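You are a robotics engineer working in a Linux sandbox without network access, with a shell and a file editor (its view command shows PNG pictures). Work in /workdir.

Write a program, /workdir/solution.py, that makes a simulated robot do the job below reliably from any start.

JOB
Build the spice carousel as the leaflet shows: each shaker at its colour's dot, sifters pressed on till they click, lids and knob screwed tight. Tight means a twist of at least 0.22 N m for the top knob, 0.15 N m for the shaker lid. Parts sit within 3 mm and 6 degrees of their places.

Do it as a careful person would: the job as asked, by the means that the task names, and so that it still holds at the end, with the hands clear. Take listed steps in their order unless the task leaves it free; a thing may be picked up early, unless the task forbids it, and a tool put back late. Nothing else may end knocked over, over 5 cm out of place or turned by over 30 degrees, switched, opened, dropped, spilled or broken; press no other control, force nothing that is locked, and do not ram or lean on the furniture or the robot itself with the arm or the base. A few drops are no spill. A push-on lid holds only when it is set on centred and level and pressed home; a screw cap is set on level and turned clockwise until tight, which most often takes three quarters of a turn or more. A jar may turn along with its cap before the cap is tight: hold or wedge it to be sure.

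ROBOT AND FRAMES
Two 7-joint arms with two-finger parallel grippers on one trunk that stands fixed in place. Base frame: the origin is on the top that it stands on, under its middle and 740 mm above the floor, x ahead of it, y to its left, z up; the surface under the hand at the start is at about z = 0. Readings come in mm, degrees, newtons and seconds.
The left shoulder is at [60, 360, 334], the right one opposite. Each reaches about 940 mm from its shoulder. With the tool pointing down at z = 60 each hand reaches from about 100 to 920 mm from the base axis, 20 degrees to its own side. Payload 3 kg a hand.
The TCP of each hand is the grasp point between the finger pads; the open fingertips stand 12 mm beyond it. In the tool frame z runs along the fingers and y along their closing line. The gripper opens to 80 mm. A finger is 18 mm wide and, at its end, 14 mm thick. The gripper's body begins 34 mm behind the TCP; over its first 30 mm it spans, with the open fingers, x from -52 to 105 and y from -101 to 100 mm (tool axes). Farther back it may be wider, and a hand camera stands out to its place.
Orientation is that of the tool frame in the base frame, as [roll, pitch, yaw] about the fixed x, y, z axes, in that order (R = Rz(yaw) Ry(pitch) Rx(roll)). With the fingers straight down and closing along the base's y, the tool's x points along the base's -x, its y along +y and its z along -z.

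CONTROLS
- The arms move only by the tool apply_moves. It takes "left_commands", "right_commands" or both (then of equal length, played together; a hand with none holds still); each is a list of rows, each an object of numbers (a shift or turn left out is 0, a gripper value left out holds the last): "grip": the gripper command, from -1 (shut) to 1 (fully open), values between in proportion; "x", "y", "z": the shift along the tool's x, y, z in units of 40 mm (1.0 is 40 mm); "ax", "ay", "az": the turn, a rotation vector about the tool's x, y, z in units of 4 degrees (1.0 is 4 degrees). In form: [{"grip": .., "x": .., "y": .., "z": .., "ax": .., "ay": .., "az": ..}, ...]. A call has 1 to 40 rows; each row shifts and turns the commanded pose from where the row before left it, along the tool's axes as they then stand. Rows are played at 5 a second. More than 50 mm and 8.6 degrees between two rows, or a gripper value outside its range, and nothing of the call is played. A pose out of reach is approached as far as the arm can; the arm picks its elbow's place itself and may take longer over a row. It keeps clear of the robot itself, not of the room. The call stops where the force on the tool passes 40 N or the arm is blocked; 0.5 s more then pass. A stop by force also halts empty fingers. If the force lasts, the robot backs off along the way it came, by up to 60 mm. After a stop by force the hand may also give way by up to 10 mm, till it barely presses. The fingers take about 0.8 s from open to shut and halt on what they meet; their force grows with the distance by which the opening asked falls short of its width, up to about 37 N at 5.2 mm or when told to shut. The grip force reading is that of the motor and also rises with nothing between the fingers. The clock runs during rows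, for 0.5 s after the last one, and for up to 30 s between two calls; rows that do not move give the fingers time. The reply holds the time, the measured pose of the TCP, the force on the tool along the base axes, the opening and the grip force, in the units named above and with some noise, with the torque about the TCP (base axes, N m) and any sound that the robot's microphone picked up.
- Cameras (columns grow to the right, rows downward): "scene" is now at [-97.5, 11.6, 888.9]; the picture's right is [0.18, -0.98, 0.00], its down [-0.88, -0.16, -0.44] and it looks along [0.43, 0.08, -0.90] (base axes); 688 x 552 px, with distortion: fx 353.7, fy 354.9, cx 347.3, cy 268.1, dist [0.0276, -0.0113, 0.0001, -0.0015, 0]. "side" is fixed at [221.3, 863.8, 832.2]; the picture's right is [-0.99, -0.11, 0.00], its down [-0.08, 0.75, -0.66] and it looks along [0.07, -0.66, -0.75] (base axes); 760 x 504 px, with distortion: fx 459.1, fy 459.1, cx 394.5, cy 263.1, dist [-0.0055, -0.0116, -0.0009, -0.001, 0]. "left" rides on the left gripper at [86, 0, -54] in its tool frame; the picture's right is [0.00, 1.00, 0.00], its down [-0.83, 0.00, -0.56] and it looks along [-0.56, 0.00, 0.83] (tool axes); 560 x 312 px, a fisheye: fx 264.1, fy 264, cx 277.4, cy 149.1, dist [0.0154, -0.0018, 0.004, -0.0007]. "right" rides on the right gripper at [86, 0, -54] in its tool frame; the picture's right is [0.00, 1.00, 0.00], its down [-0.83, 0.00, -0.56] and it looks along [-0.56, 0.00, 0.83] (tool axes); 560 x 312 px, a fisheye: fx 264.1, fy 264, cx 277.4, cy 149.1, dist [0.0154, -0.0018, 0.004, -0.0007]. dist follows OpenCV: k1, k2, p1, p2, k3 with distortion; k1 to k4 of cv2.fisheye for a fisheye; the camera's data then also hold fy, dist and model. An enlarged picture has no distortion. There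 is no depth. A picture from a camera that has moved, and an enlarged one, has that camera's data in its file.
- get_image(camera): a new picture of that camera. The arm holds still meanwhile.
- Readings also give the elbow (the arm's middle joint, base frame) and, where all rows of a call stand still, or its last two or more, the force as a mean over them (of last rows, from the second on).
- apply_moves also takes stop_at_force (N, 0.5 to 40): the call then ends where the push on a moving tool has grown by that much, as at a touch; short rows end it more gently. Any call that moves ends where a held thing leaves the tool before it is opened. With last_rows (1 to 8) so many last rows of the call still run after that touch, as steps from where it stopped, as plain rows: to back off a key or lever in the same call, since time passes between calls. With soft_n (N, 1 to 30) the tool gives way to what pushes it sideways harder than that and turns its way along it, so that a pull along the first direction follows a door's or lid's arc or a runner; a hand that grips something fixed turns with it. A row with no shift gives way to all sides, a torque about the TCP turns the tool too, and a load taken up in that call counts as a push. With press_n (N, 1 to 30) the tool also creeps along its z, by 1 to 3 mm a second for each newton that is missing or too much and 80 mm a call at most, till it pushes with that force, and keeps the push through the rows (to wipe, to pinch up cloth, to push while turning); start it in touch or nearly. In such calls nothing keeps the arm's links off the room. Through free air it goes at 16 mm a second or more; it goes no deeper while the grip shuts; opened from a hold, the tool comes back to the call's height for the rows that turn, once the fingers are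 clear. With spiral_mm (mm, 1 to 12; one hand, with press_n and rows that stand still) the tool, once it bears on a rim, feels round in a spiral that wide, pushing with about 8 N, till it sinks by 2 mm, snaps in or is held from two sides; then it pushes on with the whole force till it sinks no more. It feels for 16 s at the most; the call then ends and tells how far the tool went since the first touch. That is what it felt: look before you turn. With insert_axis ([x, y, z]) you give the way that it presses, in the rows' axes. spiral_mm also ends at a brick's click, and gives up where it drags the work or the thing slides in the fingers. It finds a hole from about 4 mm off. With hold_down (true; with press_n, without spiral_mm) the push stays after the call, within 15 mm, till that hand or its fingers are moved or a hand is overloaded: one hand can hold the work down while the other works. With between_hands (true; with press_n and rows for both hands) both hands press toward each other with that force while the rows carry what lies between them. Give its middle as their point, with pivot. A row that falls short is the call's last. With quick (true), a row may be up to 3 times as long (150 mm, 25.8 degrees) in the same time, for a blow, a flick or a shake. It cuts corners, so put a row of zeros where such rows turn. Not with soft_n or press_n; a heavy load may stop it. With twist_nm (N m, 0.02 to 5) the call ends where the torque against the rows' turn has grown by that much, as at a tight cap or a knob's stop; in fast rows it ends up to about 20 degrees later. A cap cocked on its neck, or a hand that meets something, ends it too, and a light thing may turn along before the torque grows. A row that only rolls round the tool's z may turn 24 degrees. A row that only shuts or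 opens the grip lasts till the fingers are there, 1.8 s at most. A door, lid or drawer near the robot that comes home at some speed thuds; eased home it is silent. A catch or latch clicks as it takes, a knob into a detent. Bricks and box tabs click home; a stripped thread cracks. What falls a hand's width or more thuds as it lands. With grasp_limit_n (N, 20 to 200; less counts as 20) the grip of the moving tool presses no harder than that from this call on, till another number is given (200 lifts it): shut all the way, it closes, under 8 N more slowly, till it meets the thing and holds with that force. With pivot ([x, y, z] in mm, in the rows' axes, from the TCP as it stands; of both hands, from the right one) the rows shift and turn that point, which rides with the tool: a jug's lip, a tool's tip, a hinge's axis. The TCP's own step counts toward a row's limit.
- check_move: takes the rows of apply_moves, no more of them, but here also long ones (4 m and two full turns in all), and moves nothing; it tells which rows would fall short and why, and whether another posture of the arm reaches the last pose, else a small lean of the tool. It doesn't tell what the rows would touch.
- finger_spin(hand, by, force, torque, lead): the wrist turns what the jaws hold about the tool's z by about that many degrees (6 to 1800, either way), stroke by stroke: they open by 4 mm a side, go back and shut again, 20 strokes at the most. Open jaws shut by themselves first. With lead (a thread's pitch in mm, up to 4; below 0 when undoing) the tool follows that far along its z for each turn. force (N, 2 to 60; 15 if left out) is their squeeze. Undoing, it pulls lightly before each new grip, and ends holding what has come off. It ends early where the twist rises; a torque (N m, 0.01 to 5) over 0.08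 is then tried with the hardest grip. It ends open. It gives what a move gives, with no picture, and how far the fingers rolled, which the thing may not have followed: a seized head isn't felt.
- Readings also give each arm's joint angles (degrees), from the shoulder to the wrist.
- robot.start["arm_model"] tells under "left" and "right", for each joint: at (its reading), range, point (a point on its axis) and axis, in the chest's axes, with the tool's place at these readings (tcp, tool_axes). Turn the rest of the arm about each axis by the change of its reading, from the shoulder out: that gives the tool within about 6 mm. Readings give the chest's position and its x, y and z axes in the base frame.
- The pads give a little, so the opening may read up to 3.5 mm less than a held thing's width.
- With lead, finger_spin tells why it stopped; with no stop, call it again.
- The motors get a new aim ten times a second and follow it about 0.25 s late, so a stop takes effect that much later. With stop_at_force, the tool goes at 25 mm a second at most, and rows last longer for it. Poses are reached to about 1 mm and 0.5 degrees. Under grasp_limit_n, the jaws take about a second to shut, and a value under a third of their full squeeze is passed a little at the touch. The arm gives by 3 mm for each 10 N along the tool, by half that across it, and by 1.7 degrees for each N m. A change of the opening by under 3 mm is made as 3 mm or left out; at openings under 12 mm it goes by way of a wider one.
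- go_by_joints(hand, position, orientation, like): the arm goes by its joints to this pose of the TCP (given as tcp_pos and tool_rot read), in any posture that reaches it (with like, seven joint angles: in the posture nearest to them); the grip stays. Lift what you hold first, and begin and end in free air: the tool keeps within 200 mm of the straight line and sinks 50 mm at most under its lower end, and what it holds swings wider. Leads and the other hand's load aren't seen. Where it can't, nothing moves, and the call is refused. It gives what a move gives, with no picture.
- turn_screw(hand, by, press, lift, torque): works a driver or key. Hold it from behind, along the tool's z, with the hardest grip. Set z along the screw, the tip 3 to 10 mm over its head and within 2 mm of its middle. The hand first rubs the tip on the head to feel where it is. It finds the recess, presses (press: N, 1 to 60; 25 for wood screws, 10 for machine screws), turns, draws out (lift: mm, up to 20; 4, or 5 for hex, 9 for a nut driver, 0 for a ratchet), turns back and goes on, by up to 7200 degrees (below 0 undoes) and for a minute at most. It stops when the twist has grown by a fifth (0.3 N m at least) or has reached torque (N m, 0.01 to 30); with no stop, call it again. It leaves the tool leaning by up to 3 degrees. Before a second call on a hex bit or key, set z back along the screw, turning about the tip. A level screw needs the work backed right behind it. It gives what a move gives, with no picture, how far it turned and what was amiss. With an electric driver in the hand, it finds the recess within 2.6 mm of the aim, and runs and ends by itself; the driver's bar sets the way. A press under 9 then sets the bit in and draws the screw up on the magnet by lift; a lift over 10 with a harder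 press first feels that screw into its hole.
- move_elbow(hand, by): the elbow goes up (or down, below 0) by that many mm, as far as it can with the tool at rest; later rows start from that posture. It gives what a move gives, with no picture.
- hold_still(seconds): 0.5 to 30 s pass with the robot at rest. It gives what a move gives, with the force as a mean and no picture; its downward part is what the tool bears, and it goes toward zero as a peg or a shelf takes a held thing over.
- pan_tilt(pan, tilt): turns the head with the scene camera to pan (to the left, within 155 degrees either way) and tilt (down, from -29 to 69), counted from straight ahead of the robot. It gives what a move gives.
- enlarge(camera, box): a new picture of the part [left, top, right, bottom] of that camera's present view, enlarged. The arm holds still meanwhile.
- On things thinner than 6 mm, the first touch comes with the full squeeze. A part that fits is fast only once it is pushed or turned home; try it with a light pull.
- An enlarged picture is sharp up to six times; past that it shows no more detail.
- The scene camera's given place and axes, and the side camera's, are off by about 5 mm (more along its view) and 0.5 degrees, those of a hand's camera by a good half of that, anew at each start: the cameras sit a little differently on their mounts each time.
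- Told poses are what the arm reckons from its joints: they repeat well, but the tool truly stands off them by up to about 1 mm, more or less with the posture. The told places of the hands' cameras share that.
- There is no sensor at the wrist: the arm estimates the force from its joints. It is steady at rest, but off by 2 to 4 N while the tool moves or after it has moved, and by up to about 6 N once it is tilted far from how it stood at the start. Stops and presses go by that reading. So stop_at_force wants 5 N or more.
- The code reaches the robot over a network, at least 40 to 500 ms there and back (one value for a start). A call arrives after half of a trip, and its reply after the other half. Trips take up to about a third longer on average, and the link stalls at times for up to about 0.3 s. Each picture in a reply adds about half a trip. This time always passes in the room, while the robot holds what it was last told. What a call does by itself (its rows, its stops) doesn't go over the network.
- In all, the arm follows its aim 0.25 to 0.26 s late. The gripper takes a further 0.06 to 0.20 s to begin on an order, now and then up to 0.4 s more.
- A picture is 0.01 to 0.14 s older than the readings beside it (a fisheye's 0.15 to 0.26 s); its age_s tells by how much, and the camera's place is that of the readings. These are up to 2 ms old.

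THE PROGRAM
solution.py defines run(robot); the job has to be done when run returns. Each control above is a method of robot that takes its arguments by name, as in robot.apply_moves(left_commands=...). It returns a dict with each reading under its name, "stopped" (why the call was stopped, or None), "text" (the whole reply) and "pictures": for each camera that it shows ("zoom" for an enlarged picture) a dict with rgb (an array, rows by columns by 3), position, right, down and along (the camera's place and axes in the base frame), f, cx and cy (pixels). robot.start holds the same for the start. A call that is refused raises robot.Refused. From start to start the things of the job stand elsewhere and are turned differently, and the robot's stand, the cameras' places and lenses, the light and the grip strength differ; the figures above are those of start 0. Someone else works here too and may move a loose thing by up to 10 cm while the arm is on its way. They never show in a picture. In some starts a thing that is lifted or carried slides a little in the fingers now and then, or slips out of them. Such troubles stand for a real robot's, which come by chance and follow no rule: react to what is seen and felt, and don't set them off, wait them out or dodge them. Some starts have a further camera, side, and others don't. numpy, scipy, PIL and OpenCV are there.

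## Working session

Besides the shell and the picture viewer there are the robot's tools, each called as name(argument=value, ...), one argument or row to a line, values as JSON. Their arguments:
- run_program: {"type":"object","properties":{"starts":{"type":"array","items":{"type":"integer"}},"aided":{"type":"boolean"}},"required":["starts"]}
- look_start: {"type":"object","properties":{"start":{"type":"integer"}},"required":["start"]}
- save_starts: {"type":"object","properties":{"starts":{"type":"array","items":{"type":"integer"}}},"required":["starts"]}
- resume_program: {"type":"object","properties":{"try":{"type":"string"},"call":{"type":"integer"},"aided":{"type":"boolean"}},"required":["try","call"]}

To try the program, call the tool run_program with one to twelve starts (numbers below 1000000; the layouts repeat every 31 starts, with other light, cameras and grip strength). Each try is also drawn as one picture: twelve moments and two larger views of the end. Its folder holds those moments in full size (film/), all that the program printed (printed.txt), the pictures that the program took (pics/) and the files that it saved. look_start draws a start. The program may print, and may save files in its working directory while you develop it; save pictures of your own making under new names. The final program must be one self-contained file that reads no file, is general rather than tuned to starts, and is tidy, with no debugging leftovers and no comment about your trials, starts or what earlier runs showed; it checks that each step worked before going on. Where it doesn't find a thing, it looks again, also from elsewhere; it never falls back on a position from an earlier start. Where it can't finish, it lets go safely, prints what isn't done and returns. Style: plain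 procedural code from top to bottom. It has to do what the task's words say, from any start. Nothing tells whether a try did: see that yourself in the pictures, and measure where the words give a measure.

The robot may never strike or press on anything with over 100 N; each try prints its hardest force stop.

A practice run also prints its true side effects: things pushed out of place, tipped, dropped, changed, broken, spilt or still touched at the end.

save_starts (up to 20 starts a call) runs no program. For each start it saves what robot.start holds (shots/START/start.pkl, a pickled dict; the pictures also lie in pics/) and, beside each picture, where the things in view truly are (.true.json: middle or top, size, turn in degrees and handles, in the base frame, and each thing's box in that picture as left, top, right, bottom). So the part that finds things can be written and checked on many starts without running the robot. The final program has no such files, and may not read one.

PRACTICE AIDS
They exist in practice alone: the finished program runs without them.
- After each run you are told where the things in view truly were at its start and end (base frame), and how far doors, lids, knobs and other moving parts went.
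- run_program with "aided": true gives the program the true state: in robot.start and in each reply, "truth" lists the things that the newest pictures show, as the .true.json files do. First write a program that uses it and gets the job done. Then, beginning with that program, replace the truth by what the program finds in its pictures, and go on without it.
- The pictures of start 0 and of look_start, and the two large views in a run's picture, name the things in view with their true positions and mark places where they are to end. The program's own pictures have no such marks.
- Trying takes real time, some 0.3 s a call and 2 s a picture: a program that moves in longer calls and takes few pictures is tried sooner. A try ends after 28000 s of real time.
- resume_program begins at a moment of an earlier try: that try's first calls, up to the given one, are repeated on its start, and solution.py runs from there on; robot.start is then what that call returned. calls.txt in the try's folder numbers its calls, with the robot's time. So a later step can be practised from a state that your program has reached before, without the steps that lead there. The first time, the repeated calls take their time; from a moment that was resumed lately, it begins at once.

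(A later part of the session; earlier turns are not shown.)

```bash
cd /workdir && sed -n 520,1000p solution.py
```

```text
            return joints, min(spare.min(), (joints[3] - 40) / 2)
        slopes = np.r_[np.cross(axes, now[:3, 3] - points).T, 300 * axes.T][:, free]
        step = np.degrees(np.linalg.solve(slopes.T @ slopes + 100 * np.eye(6), slopes.T @ error))
        joints[free] += step * min(1, 25 / np.abs(step).max())
    return joints, -90.0


def arm_solids(hand, joints):
    pose, points, axes = forward(hand, joints)
    links = [(points[1] - 80 * axes[1], points[1] + 80 * axes[1], 95), (points[1], points[2], 85),
             (points[3] - 60 * axes[3], points[3] + 60 * axes[3], 80), (points[3], points[4], 75),
             (points[4], carry(pose, [0, 0, -200]), 70), (carry(pose, [0, 0, -150]), carry(pose, [0, 0, -40]), 110)]
    solids = []
    for start, end, radius in links:
        way = end - start
        along = shift(*start) @ turn(z=bearing(way)) @ turn(y=bearing([way[2], length(way[:2])]))
        solids.append(solid(along, (0, 0, -55), (0, 0, length(way) + 55), radius))
    return solids


def blend(start, goal, share):
    pose = start @ turn(*share * rotation_vector(inverse(start) @ goal))
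    pose[:3, 3] += share * (goal[:3, 3] - start[:3, 3])
    return pose


def rows_through(start, poses, stride):
    rows = []
    for goal in poses:
        step = inverse(start) @ goal
        count = int(max(length(step[:3, 3]) / stride, length(rotation_vector(step)) / 8.3)) + 1
        stations = [blend(start, goal, index / count) for index in range(count + 1)]
        for before, after in zip(stations, stations[1:]):
            step = inverse(before) @ after
            values = np.r_[step[:3, 3] / 40, rotation_vector(step) / 4]
            rows.append(dict(zip(('x', 'y', 'z', 'ax', 'ay', 'az'), values.tolist())))
        start = goal
    return rows


def note_aim(hand, meant):
    """Keeps track of the pose from which the next rows will start."""
    now = tool(hand)
    off = inverse(meant) @ now
    settled = length(off[:3, 3]) < 0.9 and length(rotation_vector(off)) < 0.3 and not bot['stopped']
    hands[hand]['aim'] = blend(meant, now, 0.35) if settled else now


def move(hand, poses, gap=None, stride=48, rest=0, **options):
    """Leads the tool through the poses and rests for some rows; tells why it stopped, or None."""
    start = hands[hand]['aim']
    rows = rows_through(start, poses, stride) + [{'z': 0.0} for _ in range(rest)]
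    if gap is not None:
        rows = rows or [{}]
        rows[0]['grip'] = float(np.clip(gap / 40 - 1, -1, 1))
    for first in range(0, len(rows), 40):
        if 'out of reach' in call('apply_moves', **{hand + '_commands': rows[first:first + 40]}, **options)['text']:
            bot['stopped'] = 'out of reach'
            bot['barred'].append((hand, tool(hand)))
        if bot['stopped']:
            break
    note_aim(hand, poses[-1] if poses else start)
    return bot['stopped']


def picture_from(shot, camera, solids):
    return dict(rgb=shot['rgb'], camera=camera, f=shot['f'], centre=np.array([shot['cx'], shot['cy']]),
                field=edge_field(shot['rgb']), hand=solids)


def told_camera(shot):
    camera = shift(*shot['position'])
    camera[:3, :3] = Rotation.from_matrix(np.c_[shot['right'], shot['down'], shot['along']]).as_matrix()
    return camera


def mounted_camera(pose, told, mount):
    """A hand camera's true pose, from the tool's pose, the told axes and the mount's error."""
    axes = inverse(pose) @ told
    axes[:3, 3] = 0
    return pose @ shift(*(CAMERA_PLACE + mount[:3])) @ turn(*mount[3:]) @ axes


def snap(hand, point, radius):
    """An enlarged picture from a hand's camera of what lies within the radius of a point."""
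    pose, lens = tool(hand), hands[hand]['lens']
    seen = carry(inverse(pose @ pose_of(CAMERA_PLACE, CAMERA_TURN)), point)
    size = np.array(lens['rgb'].shape[1::-1])
    middle = [lens['cx'], lens['cy']] + lens['f'] * np.arctan2(length(seen[:2]), seen[2]) * unit(seen[:2])
    half = np.clip(lens['f'] * np.arcsin(min(radius / length(seen), 0.95)), 46, size[0] / 2)
    low = np.clip(middle - half, 0, np.maximum(size - 2 * half, 0))
    box = np.r_[low, np.minimum(low + 2 * half, size)].astype(int).tolist()
    shot = call('enlarge', camera=hand, box=box)['pictures']['zoom']
    told = told_camera(shot)
    picture = picture_from(shot, mounted_camera(pose, told, hands[hand]['mount']), hand_solids(pose, gap_of(hand)))
    return dict(picture, tool=pose, told=told)


def scene_snap(point, radius):
    """An enlarged picture from the head of what lies within the radius of a point."""
    lens = bot['robot'].start['pictures']['scene']
    seen = carry(inverse(told_camera(lens)), point)
    size = np.array(lens['rgb'].shape[1::-1])
    middle = [lens['cx'], lens['cy']] + lens['f'] * seen[:2] / seen[2]
    half = np.minimum(lens['f'] * radius / seen[2] * size / size[1], size / 2)
    low = np.clip(middle - half, 0, size - 2 * half)
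    shot = call('enlarge', camera='scene', box=np.r_[low, low + 2 * half].astype(int).tolist())['pictures']['zoom']
    return picture_from(shot, bot['head_error'] @ told_camera(shot), [])


# ---------------------------------------------------------------- finding things

def plan_view(picture, height, step=1.0):
    """The picture redrawn on a level plane: colours, what is in view, and each cell's place."""
    x, y = np.meshgrid(np.arange(*TABLE_X, 20.0), np.arange(*TABLE_Y, 20.0), indexing='ij')
    shown = inside(picture, project(picture, np.dstack([x, y, 0 * x + height])))
    if not shown.any():
        shown[0, 0] = True
    x, y = np.meshgrid(np.arange(x[shown].min() - 20, x[shown].max() + 20, step),
                       np.arange(y[shown].min() - 20, y[shown].max() + 20, step), indexing='ij')
    places = np.dstack([x, y, 0 * x + height])
    pixels = project(picture, places).astype(np.float32)
    scale = picture['f'] / max(picture['camera'][2, 3] - height, 50)
    smooth = cv2.GaussianBlur(picture['rgb'], (0, 0), max(0.3, 0.35 * scale * step))
    colours = cv2.remap(smooth, pixels, None, cv2.INTER_LINEAR, borderMode=cv2.BORDER_REPLICATE)
    return colours, inside(picture, pixels), places


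def round_edges(view, radius):
    """Places in a plan view round which an edge runs at this radius."""
    field, shown, places = view
    span = np.arange(-int(radius + 4), int(radius + 4) + 1)
    offsets = np.dstack(np.meshgrid(span, span)).astype(np.float32)
    band = np.exp(-((length(offsets) - radius) / (1 + radius / 70)) ** 2 / 2)
    kernel = doubled(unit(offsets)) * (band / band.sum())[..., None]
    worth = sum(cv2.filter2D(field[..., part] * shown, -1, kernel[..., part], borderType=cv2.BORDER_CONSTANT)
                for part in (0, 1))
    peaks = (worth == cv2.dilate(worth, np.ones((15, 15)))) & (worth > 0.27)
    return places[peaks][np.argsort(-worth[peaks])[:12]]


def colours_at(picture, points):
    pixels = project(picture, points)
    return sample(picture['rgb'], pixels)[inside(picture, pixels)].astype(float) + 2


def colour_round(picture, pose, radius, height):
    """The median colour on a circle round a part's axis."""
    colours = colours_at(picture, carry(pose, outline(0, radius, 36)[0] + [0, 0, height]))
    return np.median(colours, 0) if len(colours) else np.ones(3)


def tint(colours):
    """Red against green and green against blue, as logarithms."""
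    return -np.diff(np.log(colours), axis=-1)


def table_colour(picture):
    """The commonest colour on the bluish side of what lies where the table is."""
    colours, shown, _ = plan_view(picture, 0, 6.0)
    colours = colours[shown].astype(float) + 2
    colours = colours[colours.max(1) > 35]
    if len(colours) < 20:
        return np.full(3, 128.0)
    warmth = tint(colours).sum(1)
    return np.median(colours[warmth <= np.percentile(warmth, 25)], 0)


def like_table(colours, table):
    brightness = np.log(colours.mean(-1) / table.mean())
    return (length(tint(colours) - tint(table)) < 0.1) & (brightness > -1.0) & (brightness < 0.45)


def bare_share(picture, pose, radius, table):
    """The share of a circle on the table that shows the table's colour."""
    colours = colours_at(picture, carry(pose, outline(0, radius, 36)[0]))
    return like_table(colours, table).mean() if len(colours) else 0.0


def looks_like(picture, circles, pose, table):
    """Whether the circles have their colours. What is black has no warmth to go by, unless it mirrors the light."""
    for radius, height, (darkest, brightest), (coldest, warmest) in circles:
        colour = colour_round(picture, pose, radius, height)
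        brightness, warmth = colour.mean() / table.mean(), np.sum(tint(colour) - tint(table))
        if not (darkest < brightness < brightest and (coldest < warmth < warmest or darkest == 0 and brightness < 0.5)):
            return False
    return True


def read_label(picture, pose, screens):
    """The spice of a shaker, by the label that faces the camera; None if that is hidden or not clear."""
    face = pose @ turn(z=90 * round(bearing(carry(inverse(pose), picture['camera'][:3, 3])) / 90))
    bands, white = (carry(face, list(itertools.product([22], range(-12, 13), heights)))
                    for heights in ((33, 35, 51.5, 53.5), (39.5, 40.5, 46.5, 47.5)))
    if not visible(picture, np.vstack([bands, white]), screens + picture['hand']).all():
        return None
    colour = np.median(colours_at(picture, bands), 0) / np.percentile(colours_at(picture, white), 75, 0)
    (best, name), (second, _) = sorted((length(colour - known), name) for name, known in BANDS.items())[:2]
    return name if best < 0.62 * second else None


def read_dots(picture, pose, screens):
    """For each spice, the number of the rack's pocket with its dot; None if that is not clear."""
    dots = [pose @ turn(z=72 * pocket) @ shift(DOT_RADIUS, 0, 30) for pocket in range(5)]
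    if not visible(picture, np.array([dot[:3, 3] for dot in dots]), screens + picture['hand']).all():
        return None
    colours = np.array([colour_round(picture, dot, 3, 0) / colour_round(picture, dot, 8.3, 0) for dot in dots])
    (best, order), (second, _) = sorted((np.sum((colours - [DOTS[name] for name in order]) ** 2), order)
                                        for order in itertools.permutations(DOTS))[:2]
    return {name: pocket for pocket, name in enumerate(order)} if best < min(0.8, second - 0.12) else None


def covered(picture, solids, margin=0.0):
    """A mask of the pixels in which the solids show."""
    mask = np.zeros(picture['rgb'].shape[:2], np.uint8)
    round_about = outline(0, 1, 24)[0]
    for into, half, radius in solids:
        rim = (radius + margin) * round_about + np.sign(round_about) * half
        corners = carry(inverse(into), np.vstack([rim + [0, 0, half[2]], rim - [0, 0, half[2]]]))
        corners = corners[carry(inverse(picture['camera']), corners)[:, 2] > 15]
        if len(corners):
            cv2.fillConvexPoly(mask, cv2.convexHull(project(picture, corners).astype(np.int32)), 1)
    return mask


def solids_of(some):
    return [piece for thing in some for piece in part_solids(thing['kind'], thing['pose'])]


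def top_of(kind, pose):
    return carry(pose, [0, 0, RIMS[kind][0][1]])


def scan(picture, screens):
    """The parts that stand on the table in a picture, where no screen hides it."""
    table, hidden, found = table_colour(picture), covered(picture, screens), []
    for kind, circles in LOOKS.items():
        if kind not in due():
            continue
        radius, height = RIMS[kind][0]
        colours, shown, places = plan_view(picture, height)
        for place in round_edges((levelled(edge_field(colours)), shown, places), radius):
            guess, others = shift(*place[:2]), solids_of(found)
            if (sample(hidden, project(picture, guess[:3, 3])) or not looks_like(picture, circles[:2], guess, table)
                    or bare_share(picture, guess, 1.15 * RADIUS[kind] + 10, table) < 0.25
                    or distance(guess[:3, 3] + [0, 0, 5], others) < RADIUS[kind] - 6
                    or not visible(picture, place[None], others)[0]):
                continue
            pose, worth = match_part(picture, kind, guess, 22 if kind == 'lid' else 4, SYMMETRY[kind] / 2, others)
            rim = carry(pose, outline(0, min(1.25 * radius, 35), 12)[0] + [0, 0, height])
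            if (worth > (0.69 if kind == 'lid' else 0.5) and inside(picture, project(picture, rim)).all()
                    and looks_like(picture, circles[2:], pose, table)):
                found.append(dict(kind=kind, pose=pose, blur=length(place - picture['camera'][:3, 3]) / worth))
    return found


def strange_patches(picture, hidden):
    """(weights, place) for each patch of a part's size that is neither hidden nor the table.

    What may be a mere shadow weighs little.
    """
    colours, table = cv2.GaussianBlur(picture['rgb'], (0, 0), 1.2) + 2.0, table_colour(picture)
    hue, brightness = length(tint(colours) - tint(table)), colours.mean(-1) / table.mean()
    labels, count = ndimage.label(ndimage.binary_opening(((hue > 0.1) | (brightness < 0.4)) & ~hidden, iterations=5))
    camera, patches = picture['camera'], []
    for label in range(1, count + 1):
        weights = (labels == label) * np.where((hue < 0.4) & (brightness < 0.55), 0.25, 1)
        middle = np.array(ndimage.center_of_mass(weights)[::-1])
        way = camera[:3, :3] @ np.r_[(middle - picture['centre']) / picture['f'], 1]
        depth = (20 - camera[2, 3]) / way[2]
        area = (depth / picture['f']) ** 2
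        if 450 < area * np.count_nonzero(weights) and area * weights.sum() < 8000 and inside(picture, middle, 25):
            patches.append((weights, camera[:3, 3] + depth * way))
    return patches


def scan_fallen(picture, kinds, screens):
    """The parts of these kinds that lie on their sides in a picture, where no screen hides it."""
    def overlap(kind, pose):
        shape = (covered(picture, part_solids(kind, pose)) > 0) & ~hidden
        return np.count_nonzero(patch[shape]) / (shape.sum() + patch[~shape].sum() + 1)

    hidden, found = covered(picture, screens, 3) > 0, []
    for patch, place in strange_patches(picture, hidden) if kinds else ():
        fits = []
        for kind in kinds:
            guesses = [lying_pose(kind, place, angle) for angle in range(0, 360, 8)]
            for guess in sorted(guesses, key=lambda guess: -overlap(kind, guess))[:16]:
                pose, worth = match_part(picture, kind, guess, 14, 0, screens)
                fits.append((worth * overlap(kind, pose), kind, pose))
        worth, kind, pose = max(fits, key=lambda fit: fit[0])
        if worth > 0.46:
            found.append(dict(kind=kind, pose=pose, blur=length(place - picture['camera'][:3, 3]) / worth))
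    return found


def loose(kind=None):
    return [thing for thing in things if not thing['fitted'] and kind in (None, thing['kind'])]


def fitted(kind=None):
    return [thing for thing in things if thing['fitted'] and kind in (None, thing['kind'])]


def base_part():
    """The fitted part by which the carousel is best seen."""
    return (fitted('rack') or fitted('foot'))[0]


def due():
    """The kinds of parts that are still to be fitted, in the leaflet's order."""
    return [kind for kind in ('foot', *FIT) if len(fitted(kind)) < COUNT[kind]]


def forget(thing):
    things[:] = [other for other in things if other is not thing]


def lose_sight_of(thing):
    bot['last_seen'] = place_of(thing) * [1, 1, 0]
    forget(thing)


def place_of(thing):
    """Where a thing stands or, if it has fallen over, where its middle lies."""
    return middle_of(thing['kind'], thing['pose']) if has_fallen(thing['pose']) else thing['pose'][:3, 3]


def apart(point, other):
    """The level distance between points."""
    return length((np.asarray(point) - other)[..., :2])


def missing(known):
    """The kinds of which the known things hold too few."""
    return [kind for kind in COUNT if sum(thing['kind'] == kind for thing in known) < COUNT[kind]]


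def fallen():
    return [thing for thing in loose() if has_fallen(thing['pose'])]


def note_found(new):
    """Puts a thing in the list, in the stead of those that it overlaps unless they were seen better."""
    (x, y, _), limits = place_of(new), bot['table']
    rivals = [old for old in loose()
              if apart(place_of(old), place_of(new)) < 0.75 * (RADIUS[old['kind']] + RADIUS[new['kind']])]
    if (x < limits['back'] and limits['right'] < y < limits['left']
            and all(new['blur'] < 1.5 * old['blur'] for old in rivals)):
        for old in rivals:
            forget(old)
        things.append(dict(new, fitted=False, seen=bot['time_s']))


def take_in(picture):
    """Brings the list of loose things up to date with a picture."""
    table = table_colour(picture)
    for old in loose():
        radius, height = RIMS[old['kind']][0]
        if (inside(picture, project(picture, top_of(old['kind'], old['pose'])), 12)
                and bare_share(picture, old['pose'] @ shift(z=height), 0.6 * radius, table) > 0.75):
            lose_sight_of(old)
    screens = room + trunk + picture['hand']
    for new in scan(picture, screens + solids_of(fitted())):
        note_found(new)
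    standing = [thing for thing in things if not has_fallen(thing['pose'])]
    kinds = [kind for kind in missing(standing) if kind in LYING_GRIP and bot['site'] is not None]
    for new in scan_fallen(picture, kinds, screens + solids_of(standing)):
        note_found(new)


def find_leaflet(picture):
    """The pose of the bright sheet that leans at the back of the table."""
    def border(inset):
        up, across = np.linspace(10, 250, 16), np.linspace(inset - 210, 210 - inset, 24)
        return np.vstack([np.c_[0 * across + inset, across], np.c_[up, 0 * up + across[0]],
                          np.c_[up, 0 * up + across[-1]]]) @ np.eye(3)[:2]

    light = np.log(cv2.GaussianBlur(picture['rgb'].min(2).astype(np.float32), (0, 0), 1) + 20)
    slides = np.array(list(itertools.product(range(400, 700, 6), range(-300, 600, 6), [10])), float)
    best = (-9, None)
    for yaw in range(-12, 13, 2):
        pose = turn(z=yaw) @ turn(y=-LEAFLET_SLOPE)
        inner, outer = (sample(light, project(picture, carry(pose, border(inset)) + slides[:, None]))
                        for inset in (6, -6))
        worth = np.clip(inner - outer, -0.4, 0.4).mean(1)
        if worth.max() > best[0]:
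            best = (worth.max(), shift(*slides[worth.argmax()]) @ pose)
    return best[1]


def map_room(picture):
    """Notes the bare table, and the walls and the leaflet as obstacles."""
    colours, shown, places = plan_view(picture, 0, 5.0)
    bare = ndimage.binary_opening(like_table(colours + 2.0, table_colour(picture)) & shown, iterations=3)
    back = places[bare.sum(1) > 30, 0, 0].max()
    right, left = places[0, bare.sum(0) > 30, 1][[0, -1]]
    bot['table'] = dict(back=back, right=right, left=left, places=places[::4, ::4].reshape(-1, 3),
                        bare=5 * ndimage.distance_transform_edt(bare)[::4, ::4].ravel())
    room[:] = [solid(np.eye(4), (back, -1500, 0), (back + 100, 1500, 1200)),
               solid(np.eye(4), (-500, right - 140, 0), (1000, right - 40, 1200)),
               solid(find_leaflet(picture), (-4, -214, -130), (300, 214, 3))]


def map_clutter(picture, parts):
    """Notes as an obstacle whatever stands along the back wall and is none of the parts."""
    colours, shown, places = plan_view(picture, 0, 5.0)
    table, eye, known = bot['table'], picture['camera'][:3, 3], solids_of(parts) + room[2:] + trunk
    strange = (shown & ~like_table(colours + 2.0, table_colour(picture)) & (places[..., 0] < table['back'] - 10)
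               & (places[..., 1] > table['right'] + 15) & (places[..., 1] < table['left'] - 15)
               & (sample(covered(picture, known, 10), project(picture, places)) == 0))
    labels, count = ndimage.label(ndimage.binary_opening(strange, iterations=5))
    for patch in (places[labels == label] for label in range(1, count + 1)):
        low, high = patch.min(0), patch.max(0)
        if high[0] > table['back'] - 60:
            room.append(solid(np.eye(4), low, high + [0, 0, eye[2] * (high[0] - low[0]) / (high[0] - eye[0])], 4))


# ---------------------------------------------------------------- planning

@functools.cache
def hand_points(gap):
    """Points all over the hand, in the tool frame."""
    pieces = []
    for low, high in hand_boxes(gap):
        steps = [np.linspace(start, end, int(abs(end - start) / 13) + 2) for start, end in zip(low, high)]
        grid = np.stack(np.meshgrid(*steps), -1).reshape(-1, 3)
        pieces.append(grid[np.any(np.isclose(grid, low) | np.isclose(grid, high), 1)])
    return np.vstack(pieces)


@functools.cache
def part_points(kind):
    """Points on a part's sides and underside, in its own frame."""
    pieces = []
    for half, radius, bottom, top in BODY[kind]:
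        rim = outline(half, radius, int(radius / 2) + 6)[0]
        pieces += [rim + [0, 0, height] for height in np.linspace(bottom, top, int((top - bottom) / 15) + 2)]
        pieces += [rim * share + [0, 0, bottom] for share in np.arange(0, 1, 14 / (half + radius))]
    return np.vstack(pieces)


def other_hand(hand):
    return HANDS[hand == 'left']


def obstacles(near, *ignored):
    """The room and the things round a point, or all things if that is None."""
    around = [thing for thing in things if not any(thing is other for other in ignored)
              and (near is None or apart(place_of(thing), near) < 230 + RADIUS[thing['kind']])]
    return solids_of(around) + room


def clearance(hand, joints, points, solids):
    """The least room that the forearm and these points of the tool have in a posture.

    The robot keeps its distance from itself, so the room to its trunk and other arm counts for less.
    """
    pose, bones, _ = forward(hand, joints)
    arm = np.vstack([np.linspace(bones[3], bones[4], 6), carry(pose, [0, 0, -215])])
    spots, radii = np.vstack([arm, carry(pose, points)]), np.r_[np.full(7, 62), np.zeros(len(points))]
    own = np.min(distance(spots, trunk + hands[other_hand(hand)]['parked']) - radii)
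    return min(np.min(distance(spots, solids) - radii), own, max(2 + own / 8, own - 35), arm[:, 2].min() - 62,
               carry(pose, points[points[:, 2] < -30])[:, 2].min())


def is_barred(hand, pose):
    """Whether the hand has just failed to get to a pose like this one."""
    return any(hand == other and length(pose[:3, 3] - barred[:3, 3]) < 45
               and abs(wrap(heading_of(pose) - heading_of(barred))) < 40 for other, barred in bot['barred'])


def ease(hand, poses, points, solids, floor=0.0):
    """The least room that the arm and these points of the tool have in the poses.

    A joint near its limit counts as little room. The search ends once it is under the floor.
    """
    joints, least = None, 40.0
    for pose in poses:
        joints, spare = posture(hand, pose, joints)
        least = min(least, -1 if is_barred(hand, pose) else 2.5 * (spare - 2))
```

```bash
cd /workdir && sed -n 1000,1400p solution.py
```

```text
        least = min(least, -1 if is_barred(hand, pose) else 2.5 * (spare - 2))
        if least > floor:
            least = min(least, clearance(hand, joints, points, solids))
        if least <= floor:
            break
    return least


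def hands_for(point):
    """The hands that may reach a point, the better placed one first."""
    def awkwardness(hand):
        return abs(apart(point, hands[hand]['shoulder']) - 540) - 110 * (bot.get('working') == hand)

    return sorted((hand for hand in HANDS if apart(point, hands[hand]['shoulder']) < 940), key=awkwardness)


def width_in(kind, grip):
    """How wide a part is between the fingers: as wide as it is high, if they hold it by its ends."""
    return HEIGHT[kind] if abs(grip[1, 2]) > 0.7 else GRIP[kind][1]


def opening(kind, grip=np.eye(4)):
    return width_in(kind, grip) + 13


def level_of(pose):
    """The height of what a part rests on; the table's, unless it plainly stands higher."""
    return pose[2, 3] * (pose[2, 3] > 10 and not has_fallen(pose))


def standing_holds(kind, pose, lean):
    """Tool poses round a part: the fingertips' lowest corner stays above the table and short of its middle."""
    slant = np.radians(abs(lean))
    below, ahead = 12 * np.cos(slant) + 9.5 * np.sin(slant), 12 * np.sin(slant) - 9.5 * np.cos(slant)
    height = level_of(pose) + max(GRIP[kind][0], below + 1.3 + SHOULDER * (kind == 'shaker'))
    short = np.sign(lean) * max(ahead + 2, 0)
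    return [hand_pose([*pose[:2, 3], height] + short * towards(heading), heading, lean)
            for heading in bearing(pose[:3, 0]) + np.arange(0, 360, 10)]


def lying_holds(kind, pose, lean):
    """Tool poses for a part on its side: across it near its top, leaning away from its body, or by its ends."""
    axis, holds = pose[:3, 2], []
    for quarter, roll in itertools.product(range(4), (0, -10, 10, -20, 20)):
        point = carry(pose, [0, 0, HEIGHT[kind] / 2 if quarter % 2 else LYING_GRIP[kind]])
        hold = nudged(hand_pose(point, bearing(axis) + 90 * quarter, lean), point, np.r_[0, 0, 0, roll * axis])
        gap = opening(kind, inverse(hold) @ pose)
        rise = max(1.3 - carry(hold, hand_points(gap))[:, 2].min(), 0)
        if gap <= 80 and rise < 6 and hold[:3, 2] @ axis < 0.05:
            holds.append(shift(z=rise) @ hold)
    return holds


def grasps(hand, thing, lean):
    """(ease, tool pose) for taking a thing with this lean, the best first."""
    kind, solids, ways = thing['kind'], obstacles(place_of(thing), thing), []
    swing = bearing(place_of(thing) - hands[hand]['shoulder'])
    for pose in (lying_holds if has_fallen(thing['pose']) else standing_holds)(kind, thing['pose'], lean):
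        grip = inverse(pose) @ thing['pose']
        points = hand_points(opening(kind, grip))
        worth = ease(hand, [pose], points, solids)
        if worth > 0:
            loaded, out = np.vstack([points, carry(grip, part_points(kind))]), pose @ shift(z=-70)
            worth = min(worth, ease(hand, [pose @ shift(z=-30), out, shift(z=50) @ out], loaded, solids))
        if worth > 0:
            ways.append((min(worth, 14) - abs(wrap(heading_of(pose) - swing - 180)) / 300 - abs(pose[2, 1]), pose))
    return sorted(ways, key=lambda way: -way[0])


def seat_on(mate, kind, pocket=None):
    """The place of a part of this kind on the fitted part that bears it."""
    offset = shift(z=FIT[kind]['seat'])
    if pocket is not None:
        offset = turn(z=72 * pocket) @ shift(POCKET_RADIUS) @ offset
    return dict(FIT[kind], mate=mate, offset=offset, attitude=np.eye(4))


def spot_at(point):
    """A place on the table, in the form of a seat."""
    return dict(mate=None, offset=shift(*point[:2]), attitude=np.eye(4), meets=0, rests=0, leans=ANY_LEAN)


def seat_pose(seat):
    return seat['mate']['pose'] @ seat['offset'] if seat['mate'] else seat['offset']


def over_seat(grip, seat, angle, height):
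    """The tool's pose with the part this high over the seat, turned by the angle."""
    return shift(z=height) @ seat_pose(seat) @ turn(z=angle) @ seat['attitude'] @ inverse(grip)


def lowest_pose(kind, grip, seat, angle):
    """The tool's pose with the part on the seat, or as near to that as the rod allows."""
    pose = over_seat(grip, seat, angle, 0)
    if seat['mate'] and kind in ('ring', 'rack'):
        pose[2, 3] = LOWEST_OVER_ROD
    return pose


def hover_height(seat):
    """How far above its seat a part is held for the last look."""
    return max(seat['meets'] + 40, 128 - seat_pose(seat)[2, 3])


def blind_heading(hand, point):
    """The side of a carousel at this point where a hand that leans outwards is farthest beyond its wrist's roll."""
    def roll(heading):
        pose = hand_pose(point + POCKET_RADIUS * towards(heading) + [0, 0, 90], heading, OUTWARDS[1])
        return abs(posture(hand, pose)[0][6] - hands[hand]['limits'][6].mean())

    return max(range(0, 360, 6), key=roll)


def hooking(grip, seat, angle):
    """Tool poses that slip a sifter over a mouth: tilted, it catches behind the rim, and is then levelled."""
    height = seat['meets'] - 3.2
    level = over_seat(grip, seat, angle, height)
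    side = towards(heading_of(level))
    rim = carry(seat_pose(seat), [0, 0, height]) + 15 * side
    steps = [(3.5, 6, 12)] * 2 + [(3.5, 0, 12)] * 2 + [(-3, 0, slant) for slant in (12, 12, 12, 10, 8, 6, 4, 2, 0, 0)]
    return [nudged(level, rim, np.r_[out * side + [0, 0, up], slant * np.cross([0, 0, 1], side)])
            for out, up, slant in steps + [(0, -1, 0)]]


def placing_ease(hand, thing, grip, seat, angle):
    """The room that a hand has for setting a part on a seat, turned by the angle.

    For a part that is laid down, the room for then standing it up counts too.
    """
    kind, goal = thing['kind'], seat_pose(seat)[:3, 3]
    beneath = [part for part in fitted() if seat['mate'] and apart(place_of(part), goal) < 10]
    points, lowest = hand_points(opening(kind, grip)), lowest_pose(kind, grip, seat, angle)
    solids, worth = obstacles(goal, thing, *beneath), 14
    if carry(lowest, points)[:, 2].min() < 0:
        return 0
    if has_fallen(lowest @ grip):
        hold = lying_holds(kind, lowest @ grip, RIGHTING[0])[0]
        worth = min(worth, ease(hand, [hold, hold @ shift(z=-70)], hand_points(opening(kind)), solids))
    if not seat['mate']:
        points = np.vstack([points, carry(grip, part_points(kind))])
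    poses = [lowest, shift(z=30) @ lowest, over_seat(grip, seat, angle, hover_height(seat))]
    if seat['mate'] and kind == 'sifter':
        poses.append(hooking(grip, seat, angle)[4])
    return min(ease(hand, poses, points, solids), worth)


def best_placing(hand, thing, grip, seat):
    """(ease, angle, free turn from there) of the best way to set a held part on a seat.

    A rack is turned so that no pocket lies on the blind side. A hand that leans backwards sees less
    of a thread, so that is its last choice.
    """
    kind, goal = thing['kind'], seat_pose(seat)
    angles = np.arange(0, -360, -90 if seat['mate'] and kind == 'shaker' else -10)
    eases, ways = [placing_ease(hand, thing, grip, seat, angle) for angle in angles], []
    blind = kind == 'rack' and blind_heading('right', goal[:3, 3])
    for index, angle in enumerate(angles):
        worth, stroke = eases[index], 0
        if 'pitch' in seat:
            while stroke < seat['stroke'] and eases[(index + stroke // 10 + 1) % 36] > 3:
                stroke += 10
            merit = 7 if lean_of(over_seat(grip, seat, angle, 0)) > -6 else 2
            worth = (3 + merit * stroke / seat['stroke']) * (stroke >= 30 and worth > 3)
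        if kind == 'rack' and worth > 8:
            worth += abs(wrap(bearing(goal[:3, 0]) + angle - blind, 72)) / 2
        ways.append((worth, angle, stroke))
    return max(ways)


def plan_carry(thing, seats):
    """(hand, grasp, seat) by which a thing best gets to one of the seats, or None."""
    best = (1.5, None)
    for lean in seats[0]['leans'] if seats else ():
        for hand in hands_for(place_of(thing)):
            ways = grasps(hand, thing, lean)[:12 if thing['kind'] == 'shaker' or has_fallen(thing['pose']) else 1]
            for seat, (worth, grasp) in itertools.product(seats, ways):
                if worth > best[0]:
                    worth = min(worth, best_placing(hand, thing, inverse(grasp) @ thing['pose'], seat)[0])
                if worth > best[0]:
                    best = (worth, (hand, grasp, seat))
                if best[0] > 7.5:
                    return best[1]
    return best[1]


def next_hand(thing, seats):
    """The hand that is to take a thing up later: the nearer one, unless that has no room at any of the seats."""
    near = 'left' if place_of(thing)[1] > 60 else 'right'
    eases = (best_placing(near, thing, inverse(hold) @ thing['pose'], seat)[0] for seat in seats
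             for lean in seat['leans'] for hold in standing_holds(thing['kind'], thing['pose'], lean)[:9:3])
    return near if not seats or any(worth > 1.5 for worth in eases) else other_hand(near)


def berth(kind):
    """How far from the carousel's axis a loose part has to stand."""
    return RADIUS[kind] + (RADIUS['foot'] + 20 if kind in ('ring', 'rack') else RADIUS['rack'] + 32)


def is_in_the_way(thing):
    """Whether a loose part stands where the carousel is to be, or would be hemmed in by it."""
    spare = apart(place_of(thing), bot['site']) - berth(thing['kind'])
    if spare < -4 or spare > 120 or thing['kind'] in ('ring', 'rack'):
        return spare < -4
    room.append(solid(shift(*bot['site']), (0, 0, 0), (0, 0, 125), RADIUS['rack']))
    free = any(worth > 6 for lean in ANY_LEAN for hand in hands_for(place_of(thing))
               for worth, _ in grasps(hand, thing, lean))
    room.pop()
    return not free


def free_spots(thing, hand, shunned=None):
    """Places where a thing can be put down out of the way and taken up again by this hand with ease.

    None is near the shunned thing. They come as a list for standing the thing there and, if it has
    fallen over, a second for laying it there.
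    """
    kind, places = thing['kind'], bot['table']['places']
    fixed = distance(places + [0, 0, 100], room + trunk) - RADIUS[kind]
    space = distance(places + [0, 0, 5], obstacles(None, thing) + trunk) - RADIUS[kind]
    lacks = [abs(apart(places, hands[hand]['shoulder']) - 520) - 110, 70 - space, (130 - fixed) / 2, 190 - places[:, 0]]
    cost = apart(places, place_of(thing)) + 4 * np.maximum(lacks, 0).sum(0)
    fit = (bot['table']['bare'] > RADIUS[kind]) & (space > 25) & (apart(places, place_of(thing)) > 50)
    for _, barred in bot['barred']:
        fit &= apart(places, barred[:3, 3]) > RADIUS[kind] + 30
    if shunned and shunned is not thing:
        fit &= apart(places, place_of(shunned)) > ELBOW_ROOM + RADIUS[kind] + 15
    if kind != 'foot':
        fit &= apart(places, bot['site']) > berth(kind) + 15
    spots = []
    while fit.any() and len(spots) < 12:
        spot = places[np.where(fit, cost, np.inf).argmin()]
        fit &= apart(places, spot) > 90
        if kind == 'foot' or not is_in_the_way(dict(thing, pose=shift(*spot))):
            spots.append(spot_at(spot))
    if not has_fallen(thing['pose']):
        return [spots]
    lying = shift(*-place_of(thing)[:2]) @ thing['pose']
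    return [[dict(spot, leans=RIGHTING) for spot in spots], [dict(spot, attitude=lying) for spot in spots]]


def choose_site(foot):
    """Where to build: in reach of both hands, clear of the room, with the fewest things to move."""
    places = np.vstack([place_of(foot), bot['table']['places']])
    left, right = (apart(places, hands[hand]['shoulder']) for hand in HANDS)
    space = distance(places + [0, 0, 130], room + trunk)
    lack = np.max([370 - left, left - 620, 460 - right, right - 650, 320 - places[:, 0], 195 - space, 0 * left], 0)
    cost = lack / 5 + (apart(places, place_of(foot)) > 0) + abs(right - 560) / 300
    for thing in loose():
        if thing is not foot:
            cost += apart(places, place_of(thing)) < berth(thing['kind'])
    return places[cost.argmin()] * [1, 1, 0]


def polar(hand, pose):
    """A tool pose as reach and swing from the shoulder, height, roll and lean."""
    way = pose[:3, 3] - hands[hand]['shoulder']
    roll = wrap(heading_of(pose) - bearing(way) - 180)
    joint = np.sign(hands[hand]['axes'][6, 2]) * posture(hand, pose)[0][6]
    return np.array([length(way[:2]), bearing(way), pose[2, 3], joint + wrap(roll - joint), lean_of(pose)])


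def route(hand, goal, gap):
    """A way to the goal, clear of all that is known: the pose to rise to, and those to swing through."""
    start, load = hands[hand]['aim'], hands[hand]['load']
    points = hand_points(round(gap))
    if load:
        points = np.vstack([points, carry(load['grip'], part_points(load['thing']['kind']))])
    solids = obstacles(None, load and load['thing'])
    ends = np.array([polar(hand, start), polar(hand, goal)])
    safe = HEIGHT['foot'] + 22 + max(pose[2, 3] - carry(pose, points)[:, 2].min() for pose in (start, goal))
    enough = min(20, *(ease(hand, [pose], points, solids, -50) - 1.5 for pose in (start, goal)))
    best = (min(enough, 1), None)
    for rise, bulge in itertools.product((0, 50, -35, -70, 125, 220), (0, -60, 60, -130, 130, -240)):
        high = ends.copy()
        high[:, 2] = np.maximum(ends[:, 2], safe + rise)
        hops, stations = max(int(abs(ends[1, 1] - ends[0, 1]) / 60) + 1, 3 if bulge else 1), []
        for share in np.linspace(0, 1, hops + 1)[1:]:
            reach, swing, height, roll, lean = high[0] + share * (high[1] - high[0])
            spot = hands[hand]['shoulder'] + (reach + bulge * np.sin(np.pi * share)) * towards(swing)
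            stations.append(hand_pose([*spot[:2], height], swing + 180 + roll, lean))
        top, stations[-1] = (shift(z=up) @ pose for up, pose in zip(high[:, 2] - ends[:, 2], (start, goal)))
        upright_ways = [shift(z=up) @ pose for pose, height in zip((start, goal), high[:, 2] - ends[:, 2])
                        for up in np.arange(35, height, 35)]
        worth = ease(hand, upright_ways + stations, points, solids, best[0])
        postures = [posture(hand, top, joints_of(hand))[0]] + [posture(hand, pose)[0] for pose in stations]
        for before, after in zip(postures, postures[1:]):
            for joints in np.linspace(before, after, int(np.max(abs(after - before) / [4, 4, 4, 4, 8, 8, 10])) + 2):
                if worth > best[0]:
                    worth = min(worth, clearance(hand, joints, points, solids))
        if worth > best[0]:
            best = (worth, (top, stations))
        if worth >= enough:
            break
    if best[1] is None:
        raise Setback('no clear way for the %s hand' % hand)
    return best[1]


def view_pose(point, aside=0, only=None, leans=(-25, -8, -42, 10)):
    """A hand and a pose of it from which its camera looks down on a point of the table."""
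    point, solids = np.array([*point[:2], 25.0]), obstacles(None)
    for least, lean, hand in itertools.product((25, 5), leans, only or hands_for(point)):
        for extra in (0, 30, -30, 60, -60, 90, -90, 135, -135, 180):
            heading = bearing(point - hands[hand]['shoulder']) + 180 + aside + extra
            eye = point + 330 * unit(towards(heading) * np.tan(np.radians(lean + 28)) + [0, 0, 1])
            pose = hand_pose(eye - carry(hand_pose((0, 0, 0), heading, lean), CAMERA_PLACE), heading, lean)
            sight = distance(np.linspace(point, eye, 24), room + trunk + hands[other_hand(hand)]['parked'])
            if sight.min() > min(sight[0], 25) / 3 and ease(hand, [pose], hand_points(60), solids, least) > least:
                return hand, pose
    return None, None


# ---------------------------------------------------------------- going about and looking

def has_lost(hand):
    load = hands[hand]['load']
    return load and gap_of(hand) < width_in(load['thing']['kind'], load['grip']) - 5


def check_load(hand):
    if has_lost(hand):
        raise Setback('the %s has slipped out of the fingers' % hands[hand]['load']['thing']['kind'])


def go(hand, poses, gap=None, **options):
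    """A move through free air. Downwards it is slow, and ends at a touch."""
    if poses and poses[-1][2, 3] < hands[hand]['aim'][2, 3] - 3:
        options.update(stop_at_force=12)
    move(hand, poses, gap, **options)
    check_load(hand)
    if poses and (bot['stopped'] or length(tool(hand)[:3, 3] - poses[-1][:3, 3]) > 7):
        bot['barred'].append((hand, poses[-1]))
        raise Setback('the %s hand has not got where it should' % hand)


def settle_at(hand, pose):
    """Corrects what a long move has left of an error."""
    for _ in range(3):
        if length(tool(hand)[:3, 3] - pose[:3, 3]) > 0.7:
            go(hand, [pose], rest=2)


def swing_to(hand, pose, halvings=2):
    """Goes to a pose by the joints, which keeps the elbow where the plans reckon with it.

    Where the robot refuses that, the way is halved.
    """
    joints = posture(hand, pose)[0]
    angles = Rotation.from_matrix(pose[:3, :3]).as_euler('xyz', degrees=True)
    try:
        call('go_by_joints', hand=hand, position=pose[:3, 3].tolist(), orientation=angles.tolist(), like=joints.tolist())
        note_aim(hand, pose)
    except bot['robot'].Refused:
        if not halvings:
            raise Setback('the %s arm finds no way' % hand) from None
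        for station in (forward(hand, (joints_of(hand) + joints) / 2)[0], pose):
            swing_to(hand, station, halvings - 1)
    check_load(hand)
    if bot['stopped']:
        raise Setback('the %s hand was %s' % (hand, bot['stopped']))


def cross_to(hand, goal, gap):
    """Takes a hand up, across and down to a pose. An elbow that has swung far out is first brought back."""
    if abs(joints_of(hand)[2]) > 55:
        swing_to(hand, shift(z=70) @ tool(hand))
    top, stations = route(hand, goal, max(gap or 0, gap_of(hand)))
    stride = 36 if hands[hand]['load'] else 48
    if top[2, 3] > hands[hand]['aim'][2, 3] + 3:
        go(hand, [top], stride=stride)
    for station in stations:
        swing_to(hand, station)
    go(hand, [goal], gap, stride=stride, rest=2)


def park(hand):
    goal = hand_pose(*PARK[hand])
    if length(tool(hand)[:3, 3] - goal[:3, 3]) > 15:
        if not room:
            go(hand, [shift(z=goal[2, 3] - tool(hand)[2, 3]) @ tool(hand)])
        cross_to(hand, goal, 80)


def travel(hand, goal, gap=None):
    """Takes a hand to a pose in free air, with the other one out of the way."""
    park(other_hand(hand))
    bot['working'] = hand
    step = inverse(hands[hand]['aim']) @ goal
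    try:
        if length(step[:2, 3]) < 20 and length(rotation_vector(step)) < 8:
            go(hand, [goal], gap, stride=36, rest=2)
        else:
            cross_to(hand, goal, gap)
    except Setback:
        if not has_lost(hand):
            bot['barred'].append((hand, goal))
        raise
    if length(tool(hand)[:3, 3] - goal[:3, 3]) > 2:
        settle_at(hand, goal)
```

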